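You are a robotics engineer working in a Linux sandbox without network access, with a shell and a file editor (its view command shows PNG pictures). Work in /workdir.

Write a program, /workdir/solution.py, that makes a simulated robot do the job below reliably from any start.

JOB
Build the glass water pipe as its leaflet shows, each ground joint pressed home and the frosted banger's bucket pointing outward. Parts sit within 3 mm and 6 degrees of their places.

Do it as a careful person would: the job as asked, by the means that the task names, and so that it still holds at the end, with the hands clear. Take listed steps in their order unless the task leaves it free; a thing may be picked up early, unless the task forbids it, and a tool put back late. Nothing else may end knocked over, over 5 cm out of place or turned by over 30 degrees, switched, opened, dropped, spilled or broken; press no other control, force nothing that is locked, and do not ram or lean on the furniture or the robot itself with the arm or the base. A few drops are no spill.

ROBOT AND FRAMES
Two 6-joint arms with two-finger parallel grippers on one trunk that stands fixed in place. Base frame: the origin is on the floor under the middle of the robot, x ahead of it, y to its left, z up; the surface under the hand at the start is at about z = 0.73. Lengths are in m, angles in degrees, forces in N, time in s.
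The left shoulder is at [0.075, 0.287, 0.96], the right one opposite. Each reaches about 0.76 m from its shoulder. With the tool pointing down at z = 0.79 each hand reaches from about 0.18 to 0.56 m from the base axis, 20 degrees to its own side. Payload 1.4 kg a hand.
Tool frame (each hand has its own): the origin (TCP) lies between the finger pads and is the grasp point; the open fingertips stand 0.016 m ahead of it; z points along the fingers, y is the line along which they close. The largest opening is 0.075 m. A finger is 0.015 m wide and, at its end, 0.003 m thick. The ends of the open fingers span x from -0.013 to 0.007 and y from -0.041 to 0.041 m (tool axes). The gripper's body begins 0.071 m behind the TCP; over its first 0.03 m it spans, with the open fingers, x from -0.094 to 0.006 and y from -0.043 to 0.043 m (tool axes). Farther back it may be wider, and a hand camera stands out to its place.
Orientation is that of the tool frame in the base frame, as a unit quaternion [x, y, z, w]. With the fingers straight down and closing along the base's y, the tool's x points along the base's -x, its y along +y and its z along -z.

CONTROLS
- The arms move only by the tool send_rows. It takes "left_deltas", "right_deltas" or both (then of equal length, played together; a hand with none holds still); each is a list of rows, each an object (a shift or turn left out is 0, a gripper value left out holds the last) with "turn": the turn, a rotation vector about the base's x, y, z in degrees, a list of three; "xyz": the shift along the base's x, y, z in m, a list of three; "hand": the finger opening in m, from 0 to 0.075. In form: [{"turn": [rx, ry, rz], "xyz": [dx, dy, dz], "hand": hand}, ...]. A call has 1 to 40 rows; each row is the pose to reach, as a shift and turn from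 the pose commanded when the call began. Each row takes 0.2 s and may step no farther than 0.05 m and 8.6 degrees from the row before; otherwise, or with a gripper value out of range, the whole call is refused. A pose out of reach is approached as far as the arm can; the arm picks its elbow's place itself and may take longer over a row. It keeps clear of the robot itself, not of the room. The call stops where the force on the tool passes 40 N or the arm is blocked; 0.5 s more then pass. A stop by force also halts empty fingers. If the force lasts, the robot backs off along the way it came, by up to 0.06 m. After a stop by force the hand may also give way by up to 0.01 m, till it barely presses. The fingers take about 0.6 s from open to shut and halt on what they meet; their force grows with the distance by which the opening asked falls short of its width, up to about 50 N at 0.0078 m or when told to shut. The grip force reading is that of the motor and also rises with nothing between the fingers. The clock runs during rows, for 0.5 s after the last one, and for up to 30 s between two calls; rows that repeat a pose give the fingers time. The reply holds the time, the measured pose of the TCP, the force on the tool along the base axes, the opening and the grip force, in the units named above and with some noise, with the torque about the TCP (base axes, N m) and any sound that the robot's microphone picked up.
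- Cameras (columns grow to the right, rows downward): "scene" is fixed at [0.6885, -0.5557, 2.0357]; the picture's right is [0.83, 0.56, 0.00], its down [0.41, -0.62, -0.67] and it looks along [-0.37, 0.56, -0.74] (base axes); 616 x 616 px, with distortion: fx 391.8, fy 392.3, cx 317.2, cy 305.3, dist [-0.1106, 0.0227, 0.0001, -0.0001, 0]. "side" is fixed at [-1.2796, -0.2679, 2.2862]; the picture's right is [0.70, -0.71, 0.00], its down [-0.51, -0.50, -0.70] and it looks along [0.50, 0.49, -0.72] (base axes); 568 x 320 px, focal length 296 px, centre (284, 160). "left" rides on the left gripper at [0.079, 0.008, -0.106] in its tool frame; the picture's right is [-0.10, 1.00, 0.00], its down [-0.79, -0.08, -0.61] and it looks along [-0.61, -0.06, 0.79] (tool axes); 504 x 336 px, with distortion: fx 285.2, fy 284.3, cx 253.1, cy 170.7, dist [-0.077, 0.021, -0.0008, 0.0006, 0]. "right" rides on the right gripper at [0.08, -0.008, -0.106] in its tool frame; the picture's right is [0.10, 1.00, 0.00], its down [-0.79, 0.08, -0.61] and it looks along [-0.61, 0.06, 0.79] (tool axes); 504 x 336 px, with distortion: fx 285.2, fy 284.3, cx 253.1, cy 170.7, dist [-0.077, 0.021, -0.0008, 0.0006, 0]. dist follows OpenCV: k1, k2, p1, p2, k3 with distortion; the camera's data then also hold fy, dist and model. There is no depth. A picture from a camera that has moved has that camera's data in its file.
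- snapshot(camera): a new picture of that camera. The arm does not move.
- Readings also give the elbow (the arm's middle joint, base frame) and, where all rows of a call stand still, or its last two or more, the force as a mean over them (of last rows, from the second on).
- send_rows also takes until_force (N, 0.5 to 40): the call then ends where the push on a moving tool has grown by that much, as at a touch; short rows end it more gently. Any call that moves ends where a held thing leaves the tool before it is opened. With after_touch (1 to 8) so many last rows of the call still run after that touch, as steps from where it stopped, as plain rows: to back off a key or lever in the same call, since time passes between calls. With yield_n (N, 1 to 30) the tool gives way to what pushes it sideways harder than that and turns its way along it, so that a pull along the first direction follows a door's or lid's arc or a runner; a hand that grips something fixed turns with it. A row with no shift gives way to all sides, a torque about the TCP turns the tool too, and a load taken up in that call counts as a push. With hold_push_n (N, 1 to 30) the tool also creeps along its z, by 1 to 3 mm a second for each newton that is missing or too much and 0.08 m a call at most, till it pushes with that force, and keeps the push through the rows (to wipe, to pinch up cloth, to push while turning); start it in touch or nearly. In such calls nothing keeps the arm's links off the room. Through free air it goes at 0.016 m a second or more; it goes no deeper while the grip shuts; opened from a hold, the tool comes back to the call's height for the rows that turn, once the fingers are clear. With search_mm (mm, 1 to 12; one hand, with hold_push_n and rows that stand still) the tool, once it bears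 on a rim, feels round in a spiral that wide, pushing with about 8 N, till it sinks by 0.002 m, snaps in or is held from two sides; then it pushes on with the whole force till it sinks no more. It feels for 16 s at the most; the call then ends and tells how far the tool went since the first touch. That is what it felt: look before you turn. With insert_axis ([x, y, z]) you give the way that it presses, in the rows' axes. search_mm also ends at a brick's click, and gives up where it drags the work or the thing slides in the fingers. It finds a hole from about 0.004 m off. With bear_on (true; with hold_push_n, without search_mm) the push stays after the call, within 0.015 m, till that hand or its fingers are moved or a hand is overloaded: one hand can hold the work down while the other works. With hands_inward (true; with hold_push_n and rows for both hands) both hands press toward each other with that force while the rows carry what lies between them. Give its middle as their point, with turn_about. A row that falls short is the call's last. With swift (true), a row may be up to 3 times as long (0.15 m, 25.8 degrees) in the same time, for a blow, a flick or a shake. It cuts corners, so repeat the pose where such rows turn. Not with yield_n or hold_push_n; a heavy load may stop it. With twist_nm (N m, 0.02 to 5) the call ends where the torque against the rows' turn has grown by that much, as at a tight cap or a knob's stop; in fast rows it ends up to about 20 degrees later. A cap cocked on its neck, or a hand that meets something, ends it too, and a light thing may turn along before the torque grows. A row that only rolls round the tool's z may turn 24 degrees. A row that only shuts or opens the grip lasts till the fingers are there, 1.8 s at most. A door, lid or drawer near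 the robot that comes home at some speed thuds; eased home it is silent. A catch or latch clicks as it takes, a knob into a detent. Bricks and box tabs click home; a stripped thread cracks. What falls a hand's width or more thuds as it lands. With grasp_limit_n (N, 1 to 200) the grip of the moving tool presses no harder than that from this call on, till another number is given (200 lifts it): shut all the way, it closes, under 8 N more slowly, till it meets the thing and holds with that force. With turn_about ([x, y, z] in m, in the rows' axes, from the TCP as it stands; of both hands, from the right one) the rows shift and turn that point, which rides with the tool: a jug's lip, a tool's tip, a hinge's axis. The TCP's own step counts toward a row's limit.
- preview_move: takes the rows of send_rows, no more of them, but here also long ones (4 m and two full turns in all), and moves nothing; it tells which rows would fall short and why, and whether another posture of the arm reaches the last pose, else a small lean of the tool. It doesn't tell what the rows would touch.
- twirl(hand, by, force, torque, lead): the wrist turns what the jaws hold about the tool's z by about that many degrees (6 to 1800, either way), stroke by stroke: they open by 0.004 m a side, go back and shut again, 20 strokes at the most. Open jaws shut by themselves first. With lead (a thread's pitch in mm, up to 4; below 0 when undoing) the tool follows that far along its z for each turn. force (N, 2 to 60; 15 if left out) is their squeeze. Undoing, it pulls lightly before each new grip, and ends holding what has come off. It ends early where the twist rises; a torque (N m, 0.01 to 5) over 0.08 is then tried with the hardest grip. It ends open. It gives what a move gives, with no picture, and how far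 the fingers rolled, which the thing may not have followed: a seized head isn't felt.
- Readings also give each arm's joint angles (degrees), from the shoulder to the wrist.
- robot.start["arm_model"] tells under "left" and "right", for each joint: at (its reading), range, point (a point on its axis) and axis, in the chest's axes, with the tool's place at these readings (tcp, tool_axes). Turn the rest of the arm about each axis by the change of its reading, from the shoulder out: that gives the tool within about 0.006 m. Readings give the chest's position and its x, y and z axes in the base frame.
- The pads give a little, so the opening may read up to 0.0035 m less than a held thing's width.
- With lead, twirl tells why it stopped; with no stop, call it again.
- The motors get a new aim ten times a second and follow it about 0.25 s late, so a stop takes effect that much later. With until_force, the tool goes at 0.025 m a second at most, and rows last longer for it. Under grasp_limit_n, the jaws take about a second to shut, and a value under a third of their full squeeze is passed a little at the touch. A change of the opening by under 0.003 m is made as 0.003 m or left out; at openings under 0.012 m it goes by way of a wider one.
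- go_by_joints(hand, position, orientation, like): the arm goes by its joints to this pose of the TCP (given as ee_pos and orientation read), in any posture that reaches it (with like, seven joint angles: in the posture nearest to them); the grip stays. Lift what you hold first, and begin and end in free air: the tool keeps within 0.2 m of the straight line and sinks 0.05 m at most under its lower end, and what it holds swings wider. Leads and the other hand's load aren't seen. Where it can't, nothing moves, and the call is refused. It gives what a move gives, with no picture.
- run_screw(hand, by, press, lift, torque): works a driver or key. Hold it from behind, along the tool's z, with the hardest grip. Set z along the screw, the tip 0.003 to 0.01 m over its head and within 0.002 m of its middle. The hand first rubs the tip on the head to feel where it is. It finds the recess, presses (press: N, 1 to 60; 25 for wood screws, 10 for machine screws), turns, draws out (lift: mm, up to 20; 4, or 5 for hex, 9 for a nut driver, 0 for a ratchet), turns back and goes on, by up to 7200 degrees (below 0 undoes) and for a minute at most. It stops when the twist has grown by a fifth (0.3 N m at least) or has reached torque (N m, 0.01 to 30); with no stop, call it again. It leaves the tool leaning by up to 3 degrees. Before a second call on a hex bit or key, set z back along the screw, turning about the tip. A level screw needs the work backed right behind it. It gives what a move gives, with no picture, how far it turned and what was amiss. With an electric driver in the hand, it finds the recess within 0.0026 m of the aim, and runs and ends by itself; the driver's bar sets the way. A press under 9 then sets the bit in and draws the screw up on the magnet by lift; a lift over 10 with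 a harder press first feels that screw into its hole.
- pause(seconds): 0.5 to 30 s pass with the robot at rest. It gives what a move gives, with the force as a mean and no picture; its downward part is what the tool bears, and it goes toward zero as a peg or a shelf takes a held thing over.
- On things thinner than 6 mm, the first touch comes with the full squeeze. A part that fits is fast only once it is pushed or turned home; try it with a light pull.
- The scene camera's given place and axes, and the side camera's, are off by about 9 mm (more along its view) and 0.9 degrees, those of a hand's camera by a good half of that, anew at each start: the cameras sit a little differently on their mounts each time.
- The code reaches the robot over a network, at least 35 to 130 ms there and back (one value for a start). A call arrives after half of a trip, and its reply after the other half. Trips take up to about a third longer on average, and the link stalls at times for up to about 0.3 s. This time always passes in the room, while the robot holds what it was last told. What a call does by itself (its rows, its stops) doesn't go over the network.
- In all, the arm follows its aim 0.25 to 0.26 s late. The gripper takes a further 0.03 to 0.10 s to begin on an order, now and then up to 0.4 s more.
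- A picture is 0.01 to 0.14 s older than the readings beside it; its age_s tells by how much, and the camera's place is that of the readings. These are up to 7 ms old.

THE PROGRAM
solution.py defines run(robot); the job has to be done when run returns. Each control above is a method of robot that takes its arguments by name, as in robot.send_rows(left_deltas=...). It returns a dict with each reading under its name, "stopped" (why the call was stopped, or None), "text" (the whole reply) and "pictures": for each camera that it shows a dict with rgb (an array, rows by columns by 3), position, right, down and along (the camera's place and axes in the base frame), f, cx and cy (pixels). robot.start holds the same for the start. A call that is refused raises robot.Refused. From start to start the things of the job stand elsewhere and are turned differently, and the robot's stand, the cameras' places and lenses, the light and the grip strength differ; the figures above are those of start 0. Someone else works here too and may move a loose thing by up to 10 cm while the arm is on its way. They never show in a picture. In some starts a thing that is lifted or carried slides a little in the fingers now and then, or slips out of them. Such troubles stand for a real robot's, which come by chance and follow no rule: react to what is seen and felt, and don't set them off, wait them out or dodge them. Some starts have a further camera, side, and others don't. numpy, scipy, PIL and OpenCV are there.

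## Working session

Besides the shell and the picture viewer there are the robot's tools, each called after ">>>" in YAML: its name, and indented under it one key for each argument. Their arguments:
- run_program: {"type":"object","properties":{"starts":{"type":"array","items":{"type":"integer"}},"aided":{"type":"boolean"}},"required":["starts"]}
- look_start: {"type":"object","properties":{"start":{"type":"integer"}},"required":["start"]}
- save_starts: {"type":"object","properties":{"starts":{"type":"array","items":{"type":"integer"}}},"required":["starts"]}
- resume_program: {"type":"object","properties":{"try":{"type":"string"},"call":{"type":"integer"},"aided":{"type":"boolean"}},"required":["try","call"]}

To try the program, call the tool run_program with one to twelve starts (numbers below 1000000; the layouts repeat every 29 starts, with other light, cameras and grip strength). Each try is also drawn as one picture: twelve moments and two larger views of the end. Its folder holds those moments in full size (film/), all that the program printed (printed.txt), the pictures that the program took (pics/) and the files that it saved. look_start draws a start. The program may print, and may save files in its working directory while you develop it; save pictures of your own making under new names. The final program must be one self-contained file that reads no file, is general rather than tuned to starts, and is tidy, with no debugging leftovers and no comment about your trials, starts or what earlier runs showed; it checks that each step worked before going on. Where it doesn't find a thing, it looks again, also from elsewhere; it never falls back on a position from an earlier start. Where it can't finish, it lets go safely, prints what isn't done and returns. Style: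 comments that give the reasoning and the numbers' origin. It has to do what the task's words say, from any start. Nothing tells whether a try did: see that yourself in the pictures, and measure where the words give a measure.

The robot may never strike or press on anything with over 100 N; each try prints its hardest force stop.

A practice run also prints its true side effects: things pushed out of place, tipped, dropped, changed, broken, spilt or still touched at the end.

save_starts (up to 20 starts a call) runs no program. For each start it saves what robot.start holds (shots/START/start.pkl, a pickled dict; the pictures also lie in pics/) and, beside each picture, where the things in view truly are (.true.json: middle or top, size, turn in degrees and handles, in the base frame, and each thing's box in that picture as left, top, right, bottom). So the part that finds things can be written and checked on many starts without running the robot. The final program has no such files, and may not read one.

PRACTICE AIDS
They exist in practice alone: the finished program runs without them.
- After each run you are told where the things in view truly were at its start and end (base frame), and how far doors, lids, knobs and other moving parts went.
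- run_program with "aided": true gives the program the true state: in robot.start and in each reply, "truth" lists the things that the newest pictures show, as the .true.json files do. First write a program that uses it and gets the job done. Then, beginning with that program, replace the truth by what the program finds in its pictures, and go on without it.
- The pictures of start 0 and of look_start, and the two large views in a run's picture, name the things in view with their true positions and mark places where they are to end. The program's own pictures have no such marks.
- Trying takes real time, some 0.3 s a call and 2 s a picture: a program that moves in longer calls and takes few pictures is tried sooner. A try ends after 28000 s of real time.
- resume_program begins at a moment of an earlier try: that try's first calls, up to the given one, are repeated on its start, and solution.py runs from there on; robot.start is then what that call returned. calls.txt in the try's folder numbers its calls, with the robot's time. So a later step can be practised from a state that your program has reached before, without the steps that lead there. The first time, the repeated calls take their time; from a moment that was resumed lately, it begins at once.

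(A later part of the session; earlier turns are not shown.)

```bash
cd /workdir && cat src/00_head.py src/10_math.py src/20_kin.py
```

```text
"""Builds the stacking glass water pipe."""
import base64
import copy
import functools
import lzma

import cv2
import numpy as np
from numpy.lib.stride_tricks import sliding_window_view
from scipy.sparse.csgraph import dijkstra
from scipy.spatial import ConvexHull
from scipy.spatial.transform import Rotation

# ----------------------------------------------------------------------------- rigid motions
# A pose is a 4 x 4 matrix. Most helpers also take stacks of them, for the planner's sake.

UP = np.array([0.0, 0.0, 1.0])
MM = 1e-3
DEG = np.pi / 180


def length(v):
    return np.linalg.norm(v, axis=-1)


def unit(v):
    return v / (length(v)[..., None] + 1e-12)


def skew(v):
    return np.array([[0, -v[2], v[1]], [v[2], 0, -v[0]], [-v[1], v[0], 0]])


def turn(rotvec):
    """Rotation matrix of a rotation vector in radians."""
    rotvec = np.array(rotvec, float)
    return Rotation.from_rotvec(rotvec.reshape(-1, 3)).as_matrix().reshape(rotvec.shape + (3,))


def rotvec_of(matrix):
    return Rotation.from_matrix(matrix).as_rotvec()


def frame(place=(0, 0, 0), axes=np.eye(3)):
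    pose = np.zeros(np.broadcast_shapes(np.shape(place)[:-1], np.shape(axes)[:-2]) + (4, 4))
    pose[..., :3, :3], pose[..., :3, 3], pose[..., 3, 3] = axes, place, 1
    return pose


def upright(place, yaw=0.0):
    return frame(place, turn(np.multiply.outer(yaw, UP)))


def shifted(pose, by):
    return frame(pose[..., :3, 3] + by, pose[..., :3, :3])


def inverse(pose):
    back = pose[..., :3, :3].swapaxes(-1, -2)
    return frame(-(back @ pose[..., :3, 3:])[..., 0], back)


def carry(pose, points):
    """Points given in a pose's frame, seen from outside it."""
    moved = np.asarray(points) @ pose[..., :3, :3].swapaxes(-1, -2)
    return moved + (pose[:, None, :3, 3] if pose.ndim == moved.ndim == 3 else pose[..., :3, 3])


def nudge(step):
    """The small motion with this shift and rotation vector."""
    return frame(step[:3], turn(step[3:]))


def adjoint(pose):
    """Maps a small motion in a frame's own axes to the same motion about the world's origin."""
    out = np.zeros((6, 6))
    out[:3, :3] = out[3:, 3:] = pose[:3, :3]
    out[:3, 3:] = skew(pose[:3, 3]) @ pose[:3, :3]
    return out


def between(a, b):
    """Shift and rotation vector, in the world's axes, that lead from pose a to pose b."""
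    return (b - a)[:3, 3], rotvec_of(b[:3, :3] @ a[:3, :3].T)


def moved_by(pose, shift, rotvec):
    return frame(pose[:3, 3] + shift, turn(rotvec) @ pose[:3, :3])


def angle_between(a, b):
    return np.arccos(np.clip((unit(a) * unit(b)).sum(-1), -1, 1))


def swing(a, b):
    """The shortest rotation that takes direction a to direction b."""
    axis = np.cross(a, b)
    if length(axis) < 1e-9:
        axis = np.cross(a, [0.36, 0.48, 0.8]) * 1e-9
    return turn(unit(axis * 1e6) * np.arctan2(length(axis), a @ b))


def heading(v):
    return np.arctan2(v[..., 1], v[..., 0])


def wrapped(angle):
    return (angle + np.pi) % (2 * np.pi) - np.pi


def tool_axes(yaw, pitch):
    """Fingers closing level, pointing along this heading, pitched this far forward of straight down."""
    return turn(np.multiply.outer(yaw, UP)) @ turn(np.multiply.outer(np.pi - pitch, (0, 1, 0)))


def combinations(*choices):
    """Every combination of these values, one flat array for each."""
    return [values.ravel() for values in np.meshgrid(*choices, indexing="ij")]


# ----------------------------------------------------------------------------- the arms
# Joint ranges and link lengths are those of robot.start["arm_model"], turned back to zero angles.
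# side is 1 for the left arm and -1 for the right one, its mirror image.

JOINT_LOW = np.array([-148, -88, 2, -88, 2, -118]) * DEG
JOINT_HIGH = np.array([173, 118, 175, 88, 178, 118]) * DEG
ELBOW_STRAIGHT = np.arctan2(0.06, 0.245)
UPPER_ARM, FOREARM, WRIST_LINK, TOOL_LENGTH, TOOL_OFFSET = 0.264, np.hypot(0.06, 0.245), 0.074, 0.1663, 0.044
GIVE = np.array([0, 0.044, 0.05, 0.36, 0.88, 0]) * DEG  # per N m, beyond what a joint's reading shows
SHOULDER = {side: np.array([0.06, 0.3 * side, 0.96]) for side in (1, -1)}


def arm_plane(yaw):
    """The level directions along and across the upright plane in which the arm folds."""
    c, s = np.cos(yaw), np.sin(yaw)
    return np.stack([c, s, 0 * c], -1), np.stack([-s, c, 0 * c], -1)


def leaning(angle, first, second):
    return np.cos(angle)[..., None] * first + np.sin(angle)[..., None] * second


def forward(side, q):
    """Tool pose, and a point on each joint's axis with its direction."""
    q1, q2, q3, q4, q5, q6 = np.moveaxis(q, -1, 0)
    out, across = arm_plane(-side * q1)
    link, hinge = leaning(q2 + q3 + q4, UP, out), leaning(q2 + q3 + q4, out, -UP)
    z = leaning(q5, -side * across, link)
    x = leaning(-side * q6, hinge, np.cross(z, hinge))
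    shoulder = SHOULDER[side] + 0.02 * out
    elbow = shoulder + UPPER_ARM * leaning(q2, UP, out)
    fourth = elbow + FOREARM * leaning(q2 + q3 - ELBOW_STRAIGHT, UP, out)
    wrist = fourth + WRIST_LINK * link
    tool = frame(wrist + TOOL_OFFSET * x + TOOL_LENGTH * z, np.stack([x, np.cross(z, x), z], -1))
    points = np.stack([shoulder - 0.02 * out, shoulder, elbow, fourth, wrist, wrist + 0.035 * z], -2)
    return tool, points, np.stack([0 * out - side * UP, across, across, across, -side * hinge, -side * z], -2)


def joints_for(side, pose):
    """Joint angles, elbow up, for a tool pose; out of reach the elbow comes out overstretched."""
    x, z = pose[..., :3, 0], pose[..., :3, 2]
    wrist = pose[..., :3, 3] - TOOL_OFFSET * x - TOOL_LENGTH * z - SHOULDER[side]
    out, across = arm_plane(heading(wrist))
    lean = np.arctan2((z * out).sum(-1), z[..., 2]) % (2 * np.pi)
    reach = (wrist * out).sum(-1) - WRIST_LINK * np.sin(lean) - 0.02
    rise = wrist[..., 2] - WRIST_LINK * np.cos(lean)
    cosine = (reach ** 2 + rise ** 2 - UPPER_ARM ** 2 - FOREARM ** 2) / (2 * UPPER_ARM * FOREARM)
    bend = np.where(cosine <= 1, np.arccos(np.clip(cosine, -1, 1)), 1 - cosine)
    q2 = np.arctan2(reach, rise) - np.arctan2(FOREARM * np.sin(bend), UPPER_ARM + FOREARM * np.cos(bend))
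    q3 = bend + ELBOW_STRAIGHT
    hinge = leaning(lean, out, -UP)
    roll = np.arctan2((x * np.cross(z, hinge)).sum(-1), (x * hinge).sum(-1))
    return np.stack([-side * heading(wrist), q2, q3, lean - q2 - q3, angle_between(z, -side * across), -side * roll], -1)


def joint_margin(q):
    """How far, as an angle, the nearest joint is from its stop. The elbow counts half from straight,
    where a few degrees give next to no further reach, and stops short of folding onto the trunk.
    The fifth joint keeps away from its ends, where the fourth and sixth line up."""
    elbow, fifth = q[..., 2], q[..., 4]
    return np.minimum.reduce([np.minimum(q - JOINT_LOW, JOINT_HIGH - q).min(-1), 150 * DEG - elbow,
                              (elbow - ELBOW_STRAIGHT) / 2 - 5 * DEG, 75 * DEG - abs(fifth - 90 * DEG)])


def sag(q):
    """By how much each joint gives under the arm's weight: the torque in N m, from rough masses, times GIVE."""
    _, q2, q3, q4, q5, _ = np.moveaxis(q, -1, 0)
    fourth = np.sin(q2 + q3 + q4) * (1.125 + 0.59 * np.sin(q5))
    third = fourth + 5.07 * np.sin(q2 + q3 - ELBOW_STRAIGHT)
    return GIVE * np.stack([0 * q2, third + 8.29 * np.sin(q2), third, fourth, -0.59 * np.cos(q5) * np.cos(q2 + q3 + q4), 0 * q2], -1)


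def calibration(side):
    """The readings are right, on average, for a tool that points down in the middle of its workspace. An error in a
    joint thus comes with a small motion of the whole arm about its shoulder that makes up for it there.
    Gives that motion for each joint's error, and for the sag."""
    places = np.transpose(combinations((0.34, 0.49), (0.2 * side, 0.43 * side), (0.89, 1.07)))
    q = joints_for(side, frame(places, tool_axes(0.0, 0.0)))
    _, points, axes = forward(side, q)
    by_joint = np.cross(axes, places[:, None] - points).swapaxes(1, 2)
    undo = -np.linalg.pinv(np.concatenate([np.c_[np.eye(3), skew(SHOULDER[side] - place)] for place in places]))
    return undo @ by_joint.reshape(-1, 6), undo @ (by_joint @ sag(q)[..., None]).ravel()
```

```bash
cd /workdir && cat src/30_solids.py src/40_kit.py
```

```text
# ----------------------------------------------------------------------------- solids
# Each solid can give its outline as seen from a place, the distance along rays to it and the
# clearance of points from it. All three work in the solid's own frame.

class Lathe:
    """Solid of revolution about z, from (height, radius) pairs in mm."""

    def __init__(self, look, profile, pose=None):
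        self.look, self.pose = look, frame() if pose is None else pose
        self.z, self.r = (np.array(profile, float) * MM).T
        sloped = np.flatnonzero(np.diff(self.z) > 1e-6)
        self.z0, self.z1, self.r0 = self.z[sloped], self.z[sloped + 1], self.r[sloped]
        self.slope = (self.r[sloped + 1] - self.r0) / (self.z1 - self.z0)
        self.middle = UP * (self.z[0] + self.z[-1]) / 2
        self.radius = np.hypot(self.z - self.middle[2], self.r).max()

    def skin(self):
        """Rings of points over the surface, some 10 mm apart, one of each ring on the x axis."""
        way = np.r_[0, np.cumsum(np.hypot(np.diff(self.z), np.diff(self.r)))]
        stops = np.unique(np.concatenate([np.linspace(a, b, 2 + int((b - a) / 0.012)) for a, b in zip(way, way[1:])]))
        stops, angles = combinations(stops, np.arange(8) * np.pi / 4)
        r = np.interp(stops, way, self.r)
        return np.c_[r * np.cos(angles), r * np.sin(angles), np.interp(stops, way, self.z)]

    def outline(self, eye, spacing):
        """Points that may lie on the outline, with the outline's direction and an outward direction."""
        cosine = (self.r0 + self.slope * (eye[2] - self.z0)) / max(np.hypot(*eye[:2]), 1e-9)
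        rows = []
        for z0, z1, r0, slope, c in zip(self.z0, self.z1, self.r0, self.slope, cosine):
            count = int(round(np.hypot(1, slope) * (z1 - z0) / spacing))
            for sign in (-1, 1) if abs(c) < 1 and count else ():
                dz = (np.arange(count) + 0.5) / count * (z1 - z0)
                rows.append(np.broadcast_arrays(z0 + dz, r0 + slope * dz, heading(eye) + sign * np.arccos(c), slope, 0))
        for z, r in zip(self.z, self.r):
            count = max(int(2 * np.pi * r / spacing), 6)
            rows.append(np.broadcast_arrays(z, r, (np.arange(count) + 0.5) * 2 * np.pi / count, 0, 1))
        z, r, angle, slope, is_rim = np.concatenate(rows, 1)
        c, s = np.cos(angle), np.sin(angle)
        along = np.where(is_rim[:, None] > 0, np.c_[-s, c, 0 * c], np.c_[slope * c, slope * s, 1 + 0 * c])
        points = np.c_[r * c, r * s, z]
        # A rim seen edge on has no outside of its own, so outward also means away from the middle.
        return points, along, np.c_[c, s, is_rim * np.sign(z - self.middle[2]) * 0.02]

    def hit(self, eye, rays):
        dz = np.where(abs(rays[:, 2:]) < 1e-9, 1e-9, rays[:, 2:])
        ta, tb = (self.z0 - eye[2]) / dz, (self.z1 - eye[2]) / dz
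        enter, leave = np.minimum(ta, tb), np.maximum(ta, tb)
        r_eye, r_rate = self.r0 + self.slope * (eye[2] - self.z0), self.slope * dz
        a = (rays[:, :2] ** 2).sum(1)[:, None] - r_rate ** 2
        b = (rays[:, :2] @ eye[:2])[:, None] - r_eye * r_rate
        c = eye[:2] @ eye[:2] - r_eye ** 2
        square = b * b - a * c
        wall = (-b - np.sqrt(np.maximum(square, 0))) / np.where(abs(a) < 1e-12, 1e-12, a)
        t = np.where((a * enter + 2 * b) * enter + c < 0, enter,
                     np.where((square > 0) & (wall > enter) & (wall < leave), wall, np.inf))
        return np.where(t > 0, t, np.inf).min(1)

    def clearance(self, points):
        z = points[:, 2:]
        nearest = np.clip(z, self.z0, self.z1)
        beside = np.hypot(points[:, :1], points[:, 1:2]) - self.r0 - self.slope * (nearest - self.z0)
        return np.where(z == nearest, beside, np.hypot(np.maximum(beside, 0), z - nearest)).min(1)


class Block:
    """Convex hull of corner points in mm."""

    def __init__(self, look, corners, pose=None):
        self.look, self.pose = look, frame() if pose is None else pose
        self.corners = np.array(corners, float) * MM
        hull = ConvexHull(self.corners)
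        self.planes = np.unique(hull.equations.round(7), axis=0)
        self.middle = (self.corners.min(0) + self.corners.max(0)) / 2
        self.radius = length(self.corners - self.middle).max()
        edges = [(np.delete(hull.simplices[f], k), hull.equations[[f, g]]) for f in range(hull.nsimplex)
                 for k, g in enumerate(hull.neighbors[f]) if f < g]
        self.ends = self.corners[np.array([edge[0] for edge in edges])]
        self.faces = np.array([edge[1] for edge in edges])

    def skin(self):
        return self.corners

    def outline(self, eye, spacing):
        facing = self.faces @ np.append(eye, 1) > 0
        edges = np.flatnonzero(facing[:, 0] != facing[:, 1])
        along = self.ends[edges, 1] - self.ends[edges, 0]
        counts = np.ceil(length(along) / spacing).astype(int)
        which = np.repeat(np.arange(len(edges)), counts)
        share = (np.arange(len(which)) - (np.cumsum(counts) - counts)[which] + 0.5) / counts[which]
        points = self.ends[edges[which], 0] + share[:, None] * along[which]
        return points, unit(along[which]), self.faces[edges[which], :, :3].sum(1)

    def hit(self, eye, rays):
        rate = rays @ self.planes[:, :3].T
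        t = -(self.planes @ np.append(eye, 1)) / np.where(abs(rate) < 1e-12, 1e-12, rate)
        enter, leave = np.where(rate < 0, t, -np.inf).max(1), np.where(rate >= 0, t, np.inf).min(1)
        return np.where((enter < leave) & (enter > 0), enter, np.inf)

    def clearance(self, points):
        return (points @ self.planes[:, :3].T + self.planes[:, 3]).max(1)


def box(look, xs, ys, zs):
    return Block(look, [(x, y, z) for x in xs for y in ys for z in zs])


def rod(look, start, end, radius):
    start, end = np.array(start, float), np.array(end, float)
    return Lathe(look, [(0, radius), (length(end - start), radius)], frame(start * MM, swing(UP, unit(end - start))))


def first_hit(solids, pose, eye, rays):
    """Distance along each unit ray from eye to these solids, which stand at pose."""
    nearest = np.full(len(rays), np.inf)
    for solid in solids:
        back = inverse(pose @ solid.pose)
        origin, local = carry(back, eye), rays @ back[:3, :3].T
        toward = solid.middle - origin
        near = np.flatnonzero(toward @ toward - np.maximum(local @ toward, 0) ** 2 < solid.radius ** 2)
        if len(near):
            nearest[near] = np.minimum(nearest[near], solid.hit(origin, local[near]))
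    return nearest


def clearance_from(solids, pose, points, enough=0.08):
    """Distance of each point from these solids, which stand at pose, not counted beyond enough."""
    nearest, squares = np.full(len(points), enough), np.einsum("ij,ij->i", points, points)
    for solid in solids:
        place = pose @ solid.pose
        middle = carry(place, solid.middle)
        near = np.flatnonzero(squares - points @ (2 * middle) < (solid.radius + enough) ** 2 - middle @ middle)
        if len(near):
            nearest[near] = np.minimum(nearest[near], solid.clearance(carry(inverse(place), points[near])))
    return nearest


# ----------------------------------------------------------------------------- the kit

TABLE_Z = 0.73
BENCH_HALF_WIDTH = 0.66
(OTHER, PAPER, BAMBOO, PLATE, CLEAR, RED, BLUE, GREEN, TEAL, PURPLE, AMBER, YELLOW, PINK, BLACK, IVORY) = range(15)
RACK_TOP = 29 * MM
RACK = [box(BAMBOO, (-90, 90), (-100, 100), (4, 29))]
LEAFLET = [Block(PAPER, [(x, side * y, z) for x, y, z in ((-96, 210, 0), (38, 210, 265), (96, 150, 0)) for side in (-1, 1)])]
BASE = [Block(PLATE, [(sx * (23 + 25 * np.cos(a)), sy * (85 + 25 * np.sin(a)), z) for sx in (-1, 1) for sy in (-1, 1)
                      for a in np.linspace(0, np.pi / 2, 7) for z in (0, 10.7)]),
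        Lathe(CLEAR, [(11, 34), (44, 34), (54, 26), (58, 18.5), (85, 18.5)]),
        Lathe(CLEAR, [(11, 13.3), (78, 13.3)], frame((0, 0.08, 0))),
        Lathe(CLEAR, [(11, 13.3), (78, 13.3)], frame((0, -0.08, 0))),
        rod(CLEAR, (0, 33, 26), (0, 67, 26), 6), rod(CLEAR, (0, -33, 26), (0, -67, 26), 6)]
CHAMBER = [(0, 13.1), (21, 14.1), (21, 19.5), (29, 24), (52, 24), (55, 18.5), (81, 18.5)]
DIFFUSER = [(0, 12.8), (3.5, 12.8), (3.5, 4), (30, 4), (30, 6), (47, 6)]
SHAPES = {
    "long downstem": [Lathe(RED, [(0, 6.1), (35, 6.1), (35, 8.1), (56, 9.1), (56, 11.7), (81, 11.7)])],
    "small ash catcher": [Lathe(CLEAR, [(0, 6.2), (21, 7.1), (21, 19), (55, 19), (55, 12.5), (79, 12.5)])],
    "short downstem": [Lathe(BLUE, [(0, 6.1), (19, 6.1), (19, 8.1), (40, 9.1), (40, 11.7), (65, 11.7)])],
    "round bowl": [Lathe(YELLOW, [(0, 6.2), (21, 7.1), (21, 11.3), (31, 16), (49, 16)])],
    "bowl lid": [Lathe(BLACK, [(0, 10), (8, 10), (8, 16), (12, 16), (12, 6.7), (27, 6.7)])],
    "first diffuser": [Lathe(AMBER, DIFFUSER)],
    "second diffuser": [Lathe(AMBER, DIFFUSER)],
    "blue chamber": [Lathe(BLUE, CHAMBER)],
    "green chamber": [Lathe(GREEN, CHAMBER)],
    "straight mouthpiece": [Lathe(TEAL, [(0, 13.1), (21, 14.1), (21, 18.8), (42, 15.8), (84, 15), (93, 20), (99, 20)])],
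    "reclaim catcher": [Lathe(PURPLE, [(0, 8.1), (21, 9.1), (21, 15), (43, 15), (43, 11), (67, 11)])],
    "frosted banger": [Lathe(CLEAR, [(0, 6.2), (21, 7.1), (21, 9.8), (24, 9.8), (24, 5), (34, 5)]),
                       rod(CLEAR, (0, 0, 34), (0, -3, 41), 5), rod(CLEAR, (0, -3, 41), (0, -10, 44), 5),
                       rod(CLEAR, (0, -10, 44), (0, -30, 44), 5),
                       Lathe(CLEAR, [(22, 15), (55, 15)], frame((0, -0.044, 0)))],
    "banger liner": [Lathe(IVORY, [(0, 10.8), (25, 10.8), (25, 15), (37, 15)])],
    "bubble cap": [Lathe(PINK, [(0, 7), (8, 7), (8, 13.5), (17, 13.5), (22, 10.5), (26, 6), (40, 6)])],
}
# rack (1 left, -1 right), row, column, height of the foot
SLOTS = {"long downstem": (1, 1, -1, 4), "small ash catcher": (1, 1, 0, 8), "green chamber": (1, 1, 1, 8),
         "short downstem": (1, 0, -1, 4), "round bowl": (1, 0, 0, 8), "first diffuser": (1, -1, -1, 4),
         "bowl lid": (1, -1, 0, 21), "reclaim catcher": (-1, 1, 1, 8), "straight mouthpiece": (-1, 1, 0, 8),
         "blue chamber": (-1, 1, -1, 8), "frosted banger": (-1, 0, 1, 8), "banger liner": (-1, -1, 1, 4),
         "bubble cap": (-1, -1, 0, 21), "second diffuser": (-1, -1, -1, 4)}
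# the part that takes it, where its foot then is in that part's frame, how deep it is in the socket
SEATS = {"first diffuser": ("base", (0, 0, 57), 28), "reclaim catcher": ("base", (0, -80, 57), 21),
         "long downstem": ("base", (0, 80, 22.5), 56), "blue chamber": ("base", (0, 0, 64), 21),
         "frosted banger": ("reclaim catcher", (0, 0, 46), 21), "small ash catcher": ("long downstem", (0, 0, 60), 21),
         "second diffuser": ("blue chamber", (0, 0, 53), 28), "banger liner": ("frosted banger", (0, -44, 29), 25),
         "short downstem": ("small ash catcher", (0, 0, 40), 40), "green chamber": ("blue chamber", (0, 0, 60), 21),
         "bubble cap": ("banger liner", (0, 0, 29), 8), "round bowl": ("short downstem", (0, 0, 44), 21),
         "bowl lid": ("round bowl", (0, 0, 41), 8), "straight mouthpiece": ("green chamber", (0, 0, 60.5), 21)}
# How high over its seat each part's foot is clear of everything; a diffuser's stem stands 19 mm out of its socket.
CLEAR_HEIGHTS = {name: (depth + 19 * name.endswith("chamber")) * MM for name, (_, _, depth) in SEATS.items()}
# The leaflet's steps 2 to 6. Within a step the order is free; this one leaves the hand most room.
STEPS = [list(SEATS)[first:first + 3] for first in range(0, len(SEATS), 3)]
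# These lie loose in their sockets; all other joints are ground cones that snap home.
DROP_IN = {"first diffuser", "second diffuser", "banger liner", "bubble cap", "bowl lid"}


def slot_pose(name):
    _, row, column, foot = SLOTS[name]
    return frame((0.062 * row, 0.068 * column, foot * MM))
```

```bash
cd /workdir && cat src/50_world.py src/52_view.py
```

```text
# ----------------------------------------------------------------------------- the gripper

# Camera in the tool's frame as the robot reports it: shift and rotation vector.
MOUNT = {1: (0.0794, 0.0077, -0.107, -0.4967, -0.5474, 1.6014), -1: (0.0797, -0.0077, -0.106, -0.5333, -0.484, 1.4153)}
# Edges of the left gripper's fingers that its camera sees against the background, triangulated
# from pictures at several openings: finger (sign of y), outward direction, corners in mm with y
# counted from that finger's face. The right gripper is the mirror image.
FINGER_EDGES = [
    (-1, (0, -1, 0), [(8.2, -1.7, 9.7), (8.2, -5.2, -10.5), (8.3, -6.1, -15.9), (8.5, -17.2, -42.9),
                      (8.4, -23.1, -56.4), (8.2, -23.2, -63.2)]),
    (1, (0, 1, 0), [(8.0, 2.2, 9.9), (8.1, 5.2, -7.8), (7.7, 6.8, -14.8), (6.6, 22.0, -48.5), (6.6, 23.0, -53.1),
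                    (6.2, 23.4, -66.1)]),
    (-1, (0, 1, 0), [(5.5, -0.3, 14.9), (-6.4, -0.1, 13.9)]),
    (1, (0, -1, 0), [(6.7, 0.1, 14.1), (-6.1, 0.2, 15.2)]),
    (-1, (0, 1, 0), [(-8.9, -0.1, 9.8), (-17.4, -0.1, 0.2), (-30.1, -0.9, -13.9), (-46.8, -2.0, -32.3),
                     (-53.2, -2.4, -39.9)]),
    (1, (0, -1, 0), [(-9.4, 0.1, 9.9), (-17.4, 0.0, 0.1), (-29.5, 0.8, -13.3), (-43.3, 1.8, -28.3)]),
    (1, (0, 0, 1), [(8.3, -29.4, -65.9), (8.2, -13.3, -65.8)])]
# Cross-sections of a finger in mm: place along z, x of its far edge, thickness.
FINGER_SECTIONS = [(14.5, -6.5, 1.4), (-14, -30, 6), (-52, -63, 22.5), (-71, -90, 23.3)]
FINGER = [[(x, y, z) for z, far, thick in pair for x, y in ((8, 0), (8, thick), (far, 0), (far, thick * 0.8))]
          for pair in zip(FINGER_SECTIONS, FINGER_SECTIONS[1:])]
FINGERS = {sign: [Block(OTHER, np.array(piece) * (1, sign, 1)) for piece in FINGER] for sign in (-1, 1)}
HAND_BODY = [box(OTHER, (-94, 8), (-43, 43), (-92, -65)), rod(OTHER, (-44, 0, -92), (-44, 0, -200), 33)]
HAND_CAMERA = [box(OTHER, (0, 70), (-8, 8), (-130, -115)), box(OTHER, (65, 105), (-26, 26), (-135, -100))]
WRIST_MOTOR = 0.075  # it stands out along the fifth joint's axis
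LINKS = [[rod(OTHER, (0, 0, -25), (0, 0, reach / MM + 25), 38)] for reach in (UPPER_ARM, FOREARM, WRIST_LINK, WRIST_MOTOR)]
PLATFORM = [box(OTHER, (-80, 160), (-410, 410), (820, 910))]


def hand_spheres():
    """The gripper as spheres in the tool's frame: middles when shut, radii, and the way (along y) that each opens."""
    z, far, thick = np.array(FINGER_SECTIONS[::-1]).T
    spheres = []
    for at in np.r_[15.5, 11, 5, -2, -9, -17, -27, -38, -50, -62]:
        edge, wall = np.interp(at, z, far) - 1, np.interp(at, z, thick) + 0.5
        spheres += [(x, sign * y, at, 0, sign) for x in np.linspace(8, edge, 2 + int((8 - edge) / 13))
                    for y in (0, wall) for sign in (-1, 1)]
    spheres += [(x, y, -82, 14, 0) for x in np.linspace(-84, -3, 5) for y in np.linspace(-36, 36, 4)]
    spheres += [(-44, 0, at, 40, 0) for at in (-115, -140, -166)]
    spheres += [(x, 0, -122, 10, 0) for x in (10, 35, 60)] + [(85, y, -114, 21, 0) for y in (-8, 8)]
    spheres = np.array(spheres)
    return spheres[:, :3] * MM, spheres[:, 3] * MM, spheres[:, 4]


HAND_POINTS, HAND_RADII, HAND_OPENS = hand_spheres()


def hand_points(poses, opening):
    """The spheres' middles for a stack of tool poses, with one opening or one for each."""
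    spread = np.multiply.outer(opening / 2, HAND_OPENS)[..., None] * poses[:, None, :3, 1]
    return carry(poses, HAND_POINTS) + spread


# ----------------------------------------------------------------------------- what is where

class Body:
    """A rigid thing. Its pose is kept relative to what bears it: a rack, the part below or a hand."""

    def __init__(self, name, solids, first):
        self.name, self.solids, self.states = name, solids, slice(first, first + 6)
        self.parent, self.local, self.missed = None, None, False
        self.round = len(solids) == 1 and isinstance(solids[0], Lathe)
        self.looks = sorted({solid.look for solid in solids})
        self.skin = np.concatenate([carry(solid.pose, solid.skin()) for solid in solids])
        self.middle = (self.skin.min(0) + self.skin.max(0)) / 2
        self.radius = length(self.skin - self.middle).max()

    @property
    def known(self):
        return self.local is not None and (self.parent is None or self.parent.known)

    @property
    def lost(self):
        """A thing that was missed at its place stays an obstacle there until it is found again."""
        return self.local is None or self.missed or self.parent is not None and self.parent.lost

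    @property
    def pose(self):
        return self.local if self.parent is None else self.parent.pose @ self.local

    @property
    def centre(self):
        return carry(self.pose, self.middle)

    def rides_on(self, body):
        return self is body or isinstance(self.parent, Body) and self.parent.rides_on(body)

    def sensitivity(self, size):
        """How the body moves in the world with each of the estimated states."""
        out = np.zeros((6, size)) if self.parent is None else self.parent.sensitivity(size)
        out[:, self.states] = adjoint(self.pose)
        return out

    def save(self):
        return self.local

    def restore(self, saved, step):
        self.local = None if saved is None else saved @ nudge(step)


class Arm:
    """An arm's readings and the errors in them: the camera's seat (6), the joints' zeros (6),
    the place of the whole arm (6) and the play that each joint happens to sit in (6)."""
    known, lost = True, False
    PLAY = np.array([0.15, 0.08, 0.1, 0.15, 0.2, 0.2]) * DEG
    SPREAD = np.r_[np.array([3.5, 3.5, 5.5]) * MM, [0.35 * DEG] * 3, [0.45 * DEG] * 3, [2 * DEG] * 3, [1 * MM] * 3,
                   [0.12 * DEG] * 3, PLAY]

    def __init__(self, name, side, first):
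        self.name, self.side, self.states = name, side, slice(first, first + 24)
        self.errors, self.shoulder = np.zeros(24), frame(SHOULDER[side])
        self.for_zeros, self.for_sag = calibration(side)
        self.q = self.q_seen = self.read = self.reported_mount = self.opening = None

    def set_read(self, pose):
        self.read, self.q = pose, joints_for(self.side, pose)
        self.restore(self.errors, 0)

    def save(self):
        return self.errors

    def restore(self, saved, step):
        self.errors = saved + step
        camera, zeros, place, play = self.errors.reshape(4, 6)
        self.mount, self.slack = nudge(np.array(MOUNT[self.side])) @ nudge(camera), zeros + play
        self.stand = self.shoulder @ nudge(self.for_zeros @ zeros + self.for_sag + place) @ inverse(self.shoulder)
        self.pose, self.points, self.axes = self.placed(self.q)

    def placed(self, q):
        """Like forward: where the arm truly is when it reads q."""
        tool, points, axes = forward(self.side, q + self.slack + sag(q))
        return self.stand @ tool, carry(self.stand, points), axes @ self.stand[:3, :3].T

    def reading_at(self, pose):
        """The joint angles that the arm reads when its tool truly is at pose."""
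        q = joints_for(self.side, inverse(self.stand) @ pose) - self.slack
        return q - sag(q)

    def hand(self):
        """The gripper as groups of solids with their poses."""
        fingers = [(FINGERS[sign], self.pose @ frame((0, sign * self.opening / 2, 0))) for sign in (-1, 1)]
        return fingers + [(HAND_BODY, self.pose)]

    def whole(self):
        ways = np.r_[np.diff(self.points[1:5], axis=0), self.side * self.axes[4:5]]
        links = [(solids, frame(start, swing(UP, unit(way)))) for solids, start, way in zip(LINKS, self.points[1:], ways)]
        return self.hand() + [(HAND_CAMERA, self.pose)] + links

    def sensitivity(self, size):
        out = np.zeros((6, size))
        joints = np.c_[np.cross(self.points, self.axes), self.axes].T
        whole = adjoint(self.shoulder)
        out[:, self.states][:, 6:] = np.c_[joints + whole @ self.for_zeros, whole, joints]
        return out

    @property
    def camera(self):
        return self.pose @ self.mount

    def camera_sensitivity(self, size):
        out = self.sensitivity(size)
        out[:, self.states][:, :6] = adjoint(self.camera)
        return out

    def finger_outline(self):
        rows = []
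        for sign, outward, corners in FINGER_EDGES:
            corners = np.array(corners) * MM + (0, sign * self.opening / 2, 0)
            for a, b in zip(corners, corners[1:]):
                count = int(np.clip(length(b - a) / (2.5 * MM), 2, 8))
                rows += [np.r_[a + (k + 0.5) / count * (b - a), unit(b - a), outward] for k in range(count)]
        rows = np.array(rows) * np.tile((1, self.side, 1), 3)
        return rows[:, :3], rows[:, 3:6], rows[:, 6:]


class World:
    """All poses and the arms' errors in one Kalman filter that is fed with outlines in pictures."""

    def __init__(self):
        self.arms = {1: Arm("left", 1, 0), -1: Arm("right", -1, 24)}
        shapes = dict(SHAPES, **{"base": BASE, "left rack": RACK, "right rack": RACK, "leaflet": LEAFLET})
        self.bodies = {name: Body(name, solids, 48 + 6 * k) for k, (name, solids) in enumerate(shapes.items())}
        self.base, self.racks = self.bodies["base"], {1: self.bodies["left rack"], -1: self.bodies["right rack"]}
        self.size = 48 + 6 * len(self.bodies)
        self.covariance = np.diag(np.r_[Arm.SPREAD, Arm.SPREAD, np.zeros(self.size - 48)] ** 2)
        self.nodes = list(self.arms.values()) + list(self.bodies.values())

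    def known_bodies(self):
        return [body for body in self.bodies.values() if body.known]

    def seat(self, part):
        """Where the part belongs, turned like the base: that points the banger's bucket outward."""
        parent, foot, _ = SEATS[part.name]
        return frame(carry(self.bodies[parent].pose, np.array(foot) * MM), self.base.pose[:3, :3])

    def in_socket(self, part):
        return part.parent is self.bodies[SEATS[part.name][0]]

    def put(self, body, parent, pose, spread, about=None):
        """Start afresh with this body at pose."""
        body.parent, body.missed = parent, False
        body.local = pose if parent is None else inverse(parent.pose) @ pose
        self.covariance[body.states] = 0
        self.covariance[:, body.states] = 0
        self.loosen(body, spread, about)

    def loosen(self, body, spread, about=None):
        """Allow for a shift (mm) and a turn (degrees) in the frame about, or else upright about its middle."""
        about = frame(body.centre) if about is None else about
        root = adjoint(inverse(body.pose) @ about) * spread * np.repeat([MM, DEG], 3)
        root[5] *= not body.round
        self.covariance[body.states, body.states] += root @ root.T

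    def save(self):
        return self.covariance.copy(), [(node, vars(node).copy()) for node in self.nodes]

    def restore(self, saved):
        self.covariance = saved[0].copy()
        for node, state in saved[1]:
            vars(node).update(state)

    def age(self, arm):
        """A joint that has moved by a degree or so has forgotten where in its play it sat."""
        moved = np.inf if arm.q_seen is None else abs(arm.q - arm.q_seen)
        keep, arm.q_seen = 0.97 * np.exp(-moved / (1.5 * DEG)) * np.ones(6), arm.q
        play = np.arange(arm.states.stop - 6, arm.states.stop)
        self.covariance[play] *= keep[:, None]
        self.covariance[:, play] *= keep
        self.covariance[play, play] += (1 - keep ** 2) * Arm.PLAY ** 2
        arm.restore(arm.errors * np.r_[np.ones(18), keep], 0)

    def screens(self, arm):
        """Every solid that can hide a thing from this arm's camera, as (owner, solid, pose)."""
        other = self.arms[-arm.side]
        groups = ([(body, body.solids, body.pose) for body in self.bodies.values() if not body.lost]
                  + [(arm, *group) for group in arm.hand()] + [(other, *group) for group in other.whole()])
        return [(owner, solid, pose) for owner, solids, pose in groups for solid in solids]

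    def outlines(self, view, bodies, spacing=4):
        """Where the bodies show against another look, a point each spacing pixels:
        world points, pixels, outward normals, looks and the index of the body."""
        camera = view.arm.camera
        eye, found = camera[:3, 3], [np.zeros((0, 11))]
        for index, body in enumerate(bodies):
            for solid in body.solids:
                place = body.pose @ solid.pose
                ahead = carry(inverse(camera) @ place, solid.middle)
                if ahead[2] + solid.radius < 0.02 or np.hypot(*ahead[:2]) - 1.6 * solid.radius > 1.2 * ahead[2]:
                    continue
                step = spacing * max(length(ahead), 0.08) / view.focal * (1.5 if isinstance(solid, Block) else 1)
                points, along, outward = solid.outline(carry(inverse(place), eye), step)
                found.append(np.c_[carry(place, points), along @ place[:3, :3].T, outward @ place[:3, :3].T,
                                   np.tile((solid.look, index), (len(points), 1))])
        found = np.concatenate(found)
        pixels, normals, keep = view.normals(camera, found[:, :3], found[:, 3:6], found[:, 6:9])
        points, pixels, normals, (looks, owners) = found[keep, :3], pixels[keep], normals[keep], found[keep, 9:].T.astype(int)
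        rays = view.rays(camera, np.concatenate([pixels + by * normals for by in (0.4, 2.5, -1.5)]))
        keep, distance = np.ones(len(points), bool), length(points - eye) - 0.7 * MM
        for owner, solid, pose in self.screens(view.arm):
            beside, outside, inside = first_hit([solid], pose, eye, rays).reshape(3, -1)
            alike, own = looks == solid.look, owners == (bodies.index(owner) if owner in bodies else -1)
            keep &= np.where(alike & own, np.isinf(beside),
                             (np.minimum(outside, inside) > distance) & (np.isinf(outside) | ~alike))
        return points[keep], pixels[keep], normals[keep], looks[keep], owners[keep]

    def measure(self, view, bodies):
        """For each body in view and for the camera's own fingers: the outline (pixels, normals, looks), how
        a motion of the body against the camera shifts it, and how the states make that motion."""
        arm, terms = view.arm, {}
        points, pixels, normals, looks, owners = self.outlines(view, bodies)
        pieces = [(body, *(each[owners == k] for each in (points, pixels, normals, looks))) for k, body in enumerate(bodies)]
        live = arm is self.arms[arm.side]
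        if live:
            points, along, outward = arm.finger_outline()
            pixels, normals, keep = view.normals(arm.mount, points, along, outward)
            pieces.append((arm, carry(arm.pose, points[keep]), pixels[keep], normals[keep], np.full(keep.sum(), OTHER)))
        for body, points, *outline in pieces:
            if len(points) > 3:
                pull = view.gradients(arm.camera, points, outline[1])
                chain = body.sensitivity(self.size) - live * arm.camera_sensitivity(self.size)
                terms[view, body] = outline, np.c_[pull, np.cross(points, pull)], chain
        return terms

    def agreement(self, views, body):
        """The share of the outline of the body, and of all that it bears, which the views show within 2 pixels.
        It is low, too, where little of that is in view."""
        shown, family = [np.zeros(5, bool)], [each for each in self.bodies.values() if not each.lost and each.rides_on(body)]
        for view in views:
            _, pixels, normals, looks, _ = self.outlines(view, family)
            if len(pixels):
                shown.append(view.edges(pixels, normals, looks, 2)[1] > 0)
        return np.concatenate(shown).mean()

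    def fit(self, views, bodies):
        """Update from these views, seeking each outline within ever fewer pixels. An outline
        that still disagrees in the end belongs to something that has moved, and is left out."""
        saved = [node.save() for node in self.nodes]
        values, vectors = np.linalg.eigh(self.covariance)
        root = (vectors * np.sqrt(np.maximum(values, 0)))[:, values > 1e-14]
        step, information, widest = np.zeros(root.shape[1]), np.eye(root.shape[1]), np.inf
        for most in (45, 30, 18, 10, 5, 3):
            if most > 1.5 * widest:
                continue
            terms, widest = [], 0
            for view in views:
                for outline, slopes, chain in self.measure(view, bodies).values():
                    chain = chain @ root
                    reach = min(most, 8 + 4 * np.sqrt((slopes @ (chain @ chain.T) * slopes).sum(1).mean()))
                    misfit, trust = view.edges(*outline, int(reach))
                    widest = max(widest, reach)
                    if most > 5 or ((abs(misfit) < most / 2) & (trust > 0)).mean() > 0.3:
                        terms.append((misfit, trust, slopes, chain, max(0.6, reach / 5)))
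            start = step
            for _ in range(4):
                information, pull = np.eye(len(step)), -step
                for misfit, trust, slopes, chain, scale in terms:
                    left = misfit - slopes @ (chain @ (step - start))
                    # Neighbouring points share their errors: an outline counts as some 25 points at most.
                    weight = trust / (1 + (left / scale) ** 2) ** 1.5 / (scale ** 2 * (1 + len(left) / 25))
                    information = information + chain.T @ (slopes.T @ (weight[:, None] * slopes)) @ chain
                    pull = pull + chain.T @ (slopes.T @ (weight * left))
                step = step + np.linalg.solve(information, pull)
            change = root @ step
            for node, before in zip(self.nodes, saved):
                node.restore(before, change[node.states])
        self.covariance = root @ np.linalg.solve(information, root.T)
        return step @ step


# ----------------------------------------------------------------------------- seeing

def segment(rgb):
    """The chance of each look, for blocks of 2 x 2 pixels, by the small U-Net at the end of this file.
    Glass has no colour or edge of its own to go by, so it has to be told from its surroundings."""
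    layers = iter(network())

    def layer(x):
        kernel, bias = next(layers)
        rim = len(kernel) // 2
        windows = sliding_window_view(np.pad(x, ((rim, rim), (rim, rim), (0, 0))), kernel.shape[:2], (0, 1))
        return np.tensordot(windows, kernel, ((3, 4, 2), (0, 1, 2))) + bias

    def block(x):
        x = np.maximum(x, 0)
        return np.maximum(x + layer(x), 0)

    def fold(x):
        return x.reshape(len(x) // 2, 2, x.shape[1] // 2, -1).swapaxes(1, 2).reshape(len(x) // 2, x.shape[1] // 2, -1)

    def unfold(x):
        return x.reshape(*x.shape[:2], 2, -1).swapaxes(1, 2).reshape(2 * len(x), 2 * x.shape[1], -1)

    rows, columns = rgb.shape[:2]
    x = (np.sqrt(rgb / white_of(rgb) + 0.02) - 0.7) @ np.array([[1, 1, 1], [4, 0, -4], [-3, 6, -3]]).T
    levels = [np.pad(x.astype(np.float32), ((0, -rows % 16), (0, -columns % 16), (0, 0)))]
    for _ in range(4):
        levels.append(block(layer(fold(levels[-1]))))
    x = block(levels.pop())
    for finer in levels[:0:-1]:
        x = block(unfold(layer(x)) + finer)
    x = layer(np.maximum(layer(x), 0))[:rows // 2, :columns // 2]
    x = np.exp(x - x.max(2, keepdims=True))
    return np.moveaxis(x / x.sum(2, keepdims=True), 2, 0).copy()


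def white_of(rgb):
    """The brightness of the table and the wall, which fill most of any picture."""
    return max(np.percentile(rgb[::4, ::4].mean(2), 85), 1)


def sample(image, pixels):
    pixels = np.asarray(pixels, np.float32)
    return cv2.remap(image, pixels[..., 0], pixels[..., 1], cv2.INTER_LINEAR, borderMode=cv2.BORDER_REPLICATE)


class View:
    """One picture of a hand's camera, with what it shows and the way between points and pixels."""

    def __init__(self, arm, picture):
        self.arm, self.rgb = arm, picture["rgb"]
        self.focal, self.centre = picture["f"], np.array([picture["cx"], picture["cy"]])
        self.scale = np.array([picture["f"], picture.get("fy", picture["f"])])
        self.dist = np.array(picture.get("dist", np.zeros(5)), float)
        self.extent = np.array(self.rgb.shape[1::-1])
        self.chances = segment(self.rgb)
        self.clutter = self.chances[CLEAR:].sum(0)  # any of the parts
        # The fingers are dark; their edge lies half way between the darkest and the brightest nearby.
        shade = cv2.GaussianBlur((self.rgb.mean(2) / white_of(self.rgb)).astype(np.float32), (0, 0), 0.7)
        low, high = cv2.erode(shade, np.ones((7, 7))), cv2.dilate(shade, np.ones((7, 7)))
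        self.darkness = 0.5 + 2 * (np.where((low < 0.45) & (high - low > 0.2), (low + high) / 2, 0.45) - shade)

    def chance(self, look, pixels):
        return sample(self.darkness, pixels) if look == OTHER else sample(self.chances[look], (pixels - 0.5) / 2)

    def edges(self, pixels, normals, looks, reach):
        """How far out along each normal its look ends, the nearest end within reach, and how sharply (0: not at all)."""
        steps = np.arange(-reach, reach + 1)
        spots = pixels[:, None] + normals[:, None] * steps[:, None]
        profiles = np.zeros(spots.shape[:2])
        for look in set(looks):
            profiles[looks == look] = self.chance(look, spots[looks == look])
        inner, outer = profiles[:, :-1] - 0.5, 0.5 - profiles[:, 1:]
        ends = (inner >= 0) & (outer > 0) & self.inside(spots[:, 1:], 1)
        # Where a rack or the plate gives way to a part, it is only hidden and does not end.
        ends &= ~np.isin(looks, (BAMBOO, PLATE))[:, None] | (sample(self.clutter, (spots[:, 1:] - 0.5) / 2) < 0.25)
        places = steps[:-1] + inner / np.maximum(inner + outer, 1e-9) * ends
        nearest = np.arange(len(pixels)), np.where(ends, abs(places), np.inf).argmin(1)
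        return places[nearest], ends[nearest] * np.clip((inner + outer)[nearest] / 0.25, 0, 1)

    def distort(self, flat):
        k1, k2, p1, p2, k3 = self.dist
        x, y = flat[..., 0], flat[..., 1]
        rr = np.minimum(x * x + y * y, 2.5)
        grow = 1 + rr * (k1 + rr * (k2 + rr * k3))
        return np.stack([x * grow + 2 * p1 * x * y + p2 * (rr + 2 * x * x),
                         y * grow + p1 * (rr + 2 * y * y) + 2 * p2 * x * y], -1)

    def project(self, camera, points):
        local = carry(inverse(camera), points)
        return self.distort(local[..., :2] / np.maximum(local[..., 2:], 1e-3)) * self.scale + self.centre

    def rays(self, camera, pixels):
        flat = bent = (pixels - self.centre) / self.scale
        for _ in range(4):
            flat = flat + bent - self.distort(flat)
        return unit(np.c_[flat, np.ones(len(flat))] @ camera[:3, :3].T)

    def inside(self, pixels, border=3):
        return ((pixels > border) & (pixels < self.extent - 1 - border)).all(-1)

    def normals(self, camera, points, along, outward):
        """Pixels of outline points, their outward normals in the picture, and which are in view."""
        pixels = self.project(camera, points)
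        normals = unit((self.project(camera, points + 1e-4 * along) - pixels)[:, ::-1] * (1e3, -1e3))
        normals *= np.where(((self.project(camera, points + 1e-4 * outward) - pixels) * normals).sum(1) < 0, -1, 1)[:, None]
        return pixels, normals, self.inside(pixels) & ((points - camera[:3, 3]) @ camera[:3, 2] > 0.02)

    def gradients(self, camera, points, normals):
        """Pixels that each point's picture moves along its normal for each metre that it moves."""
        moved = self.project(camera, points[:, None] + 1e-5 * np.eye(3)) - self.project(camera, points)[:, None]
        return (moved * normals[:, None]).sum(2) / 1e-5
```

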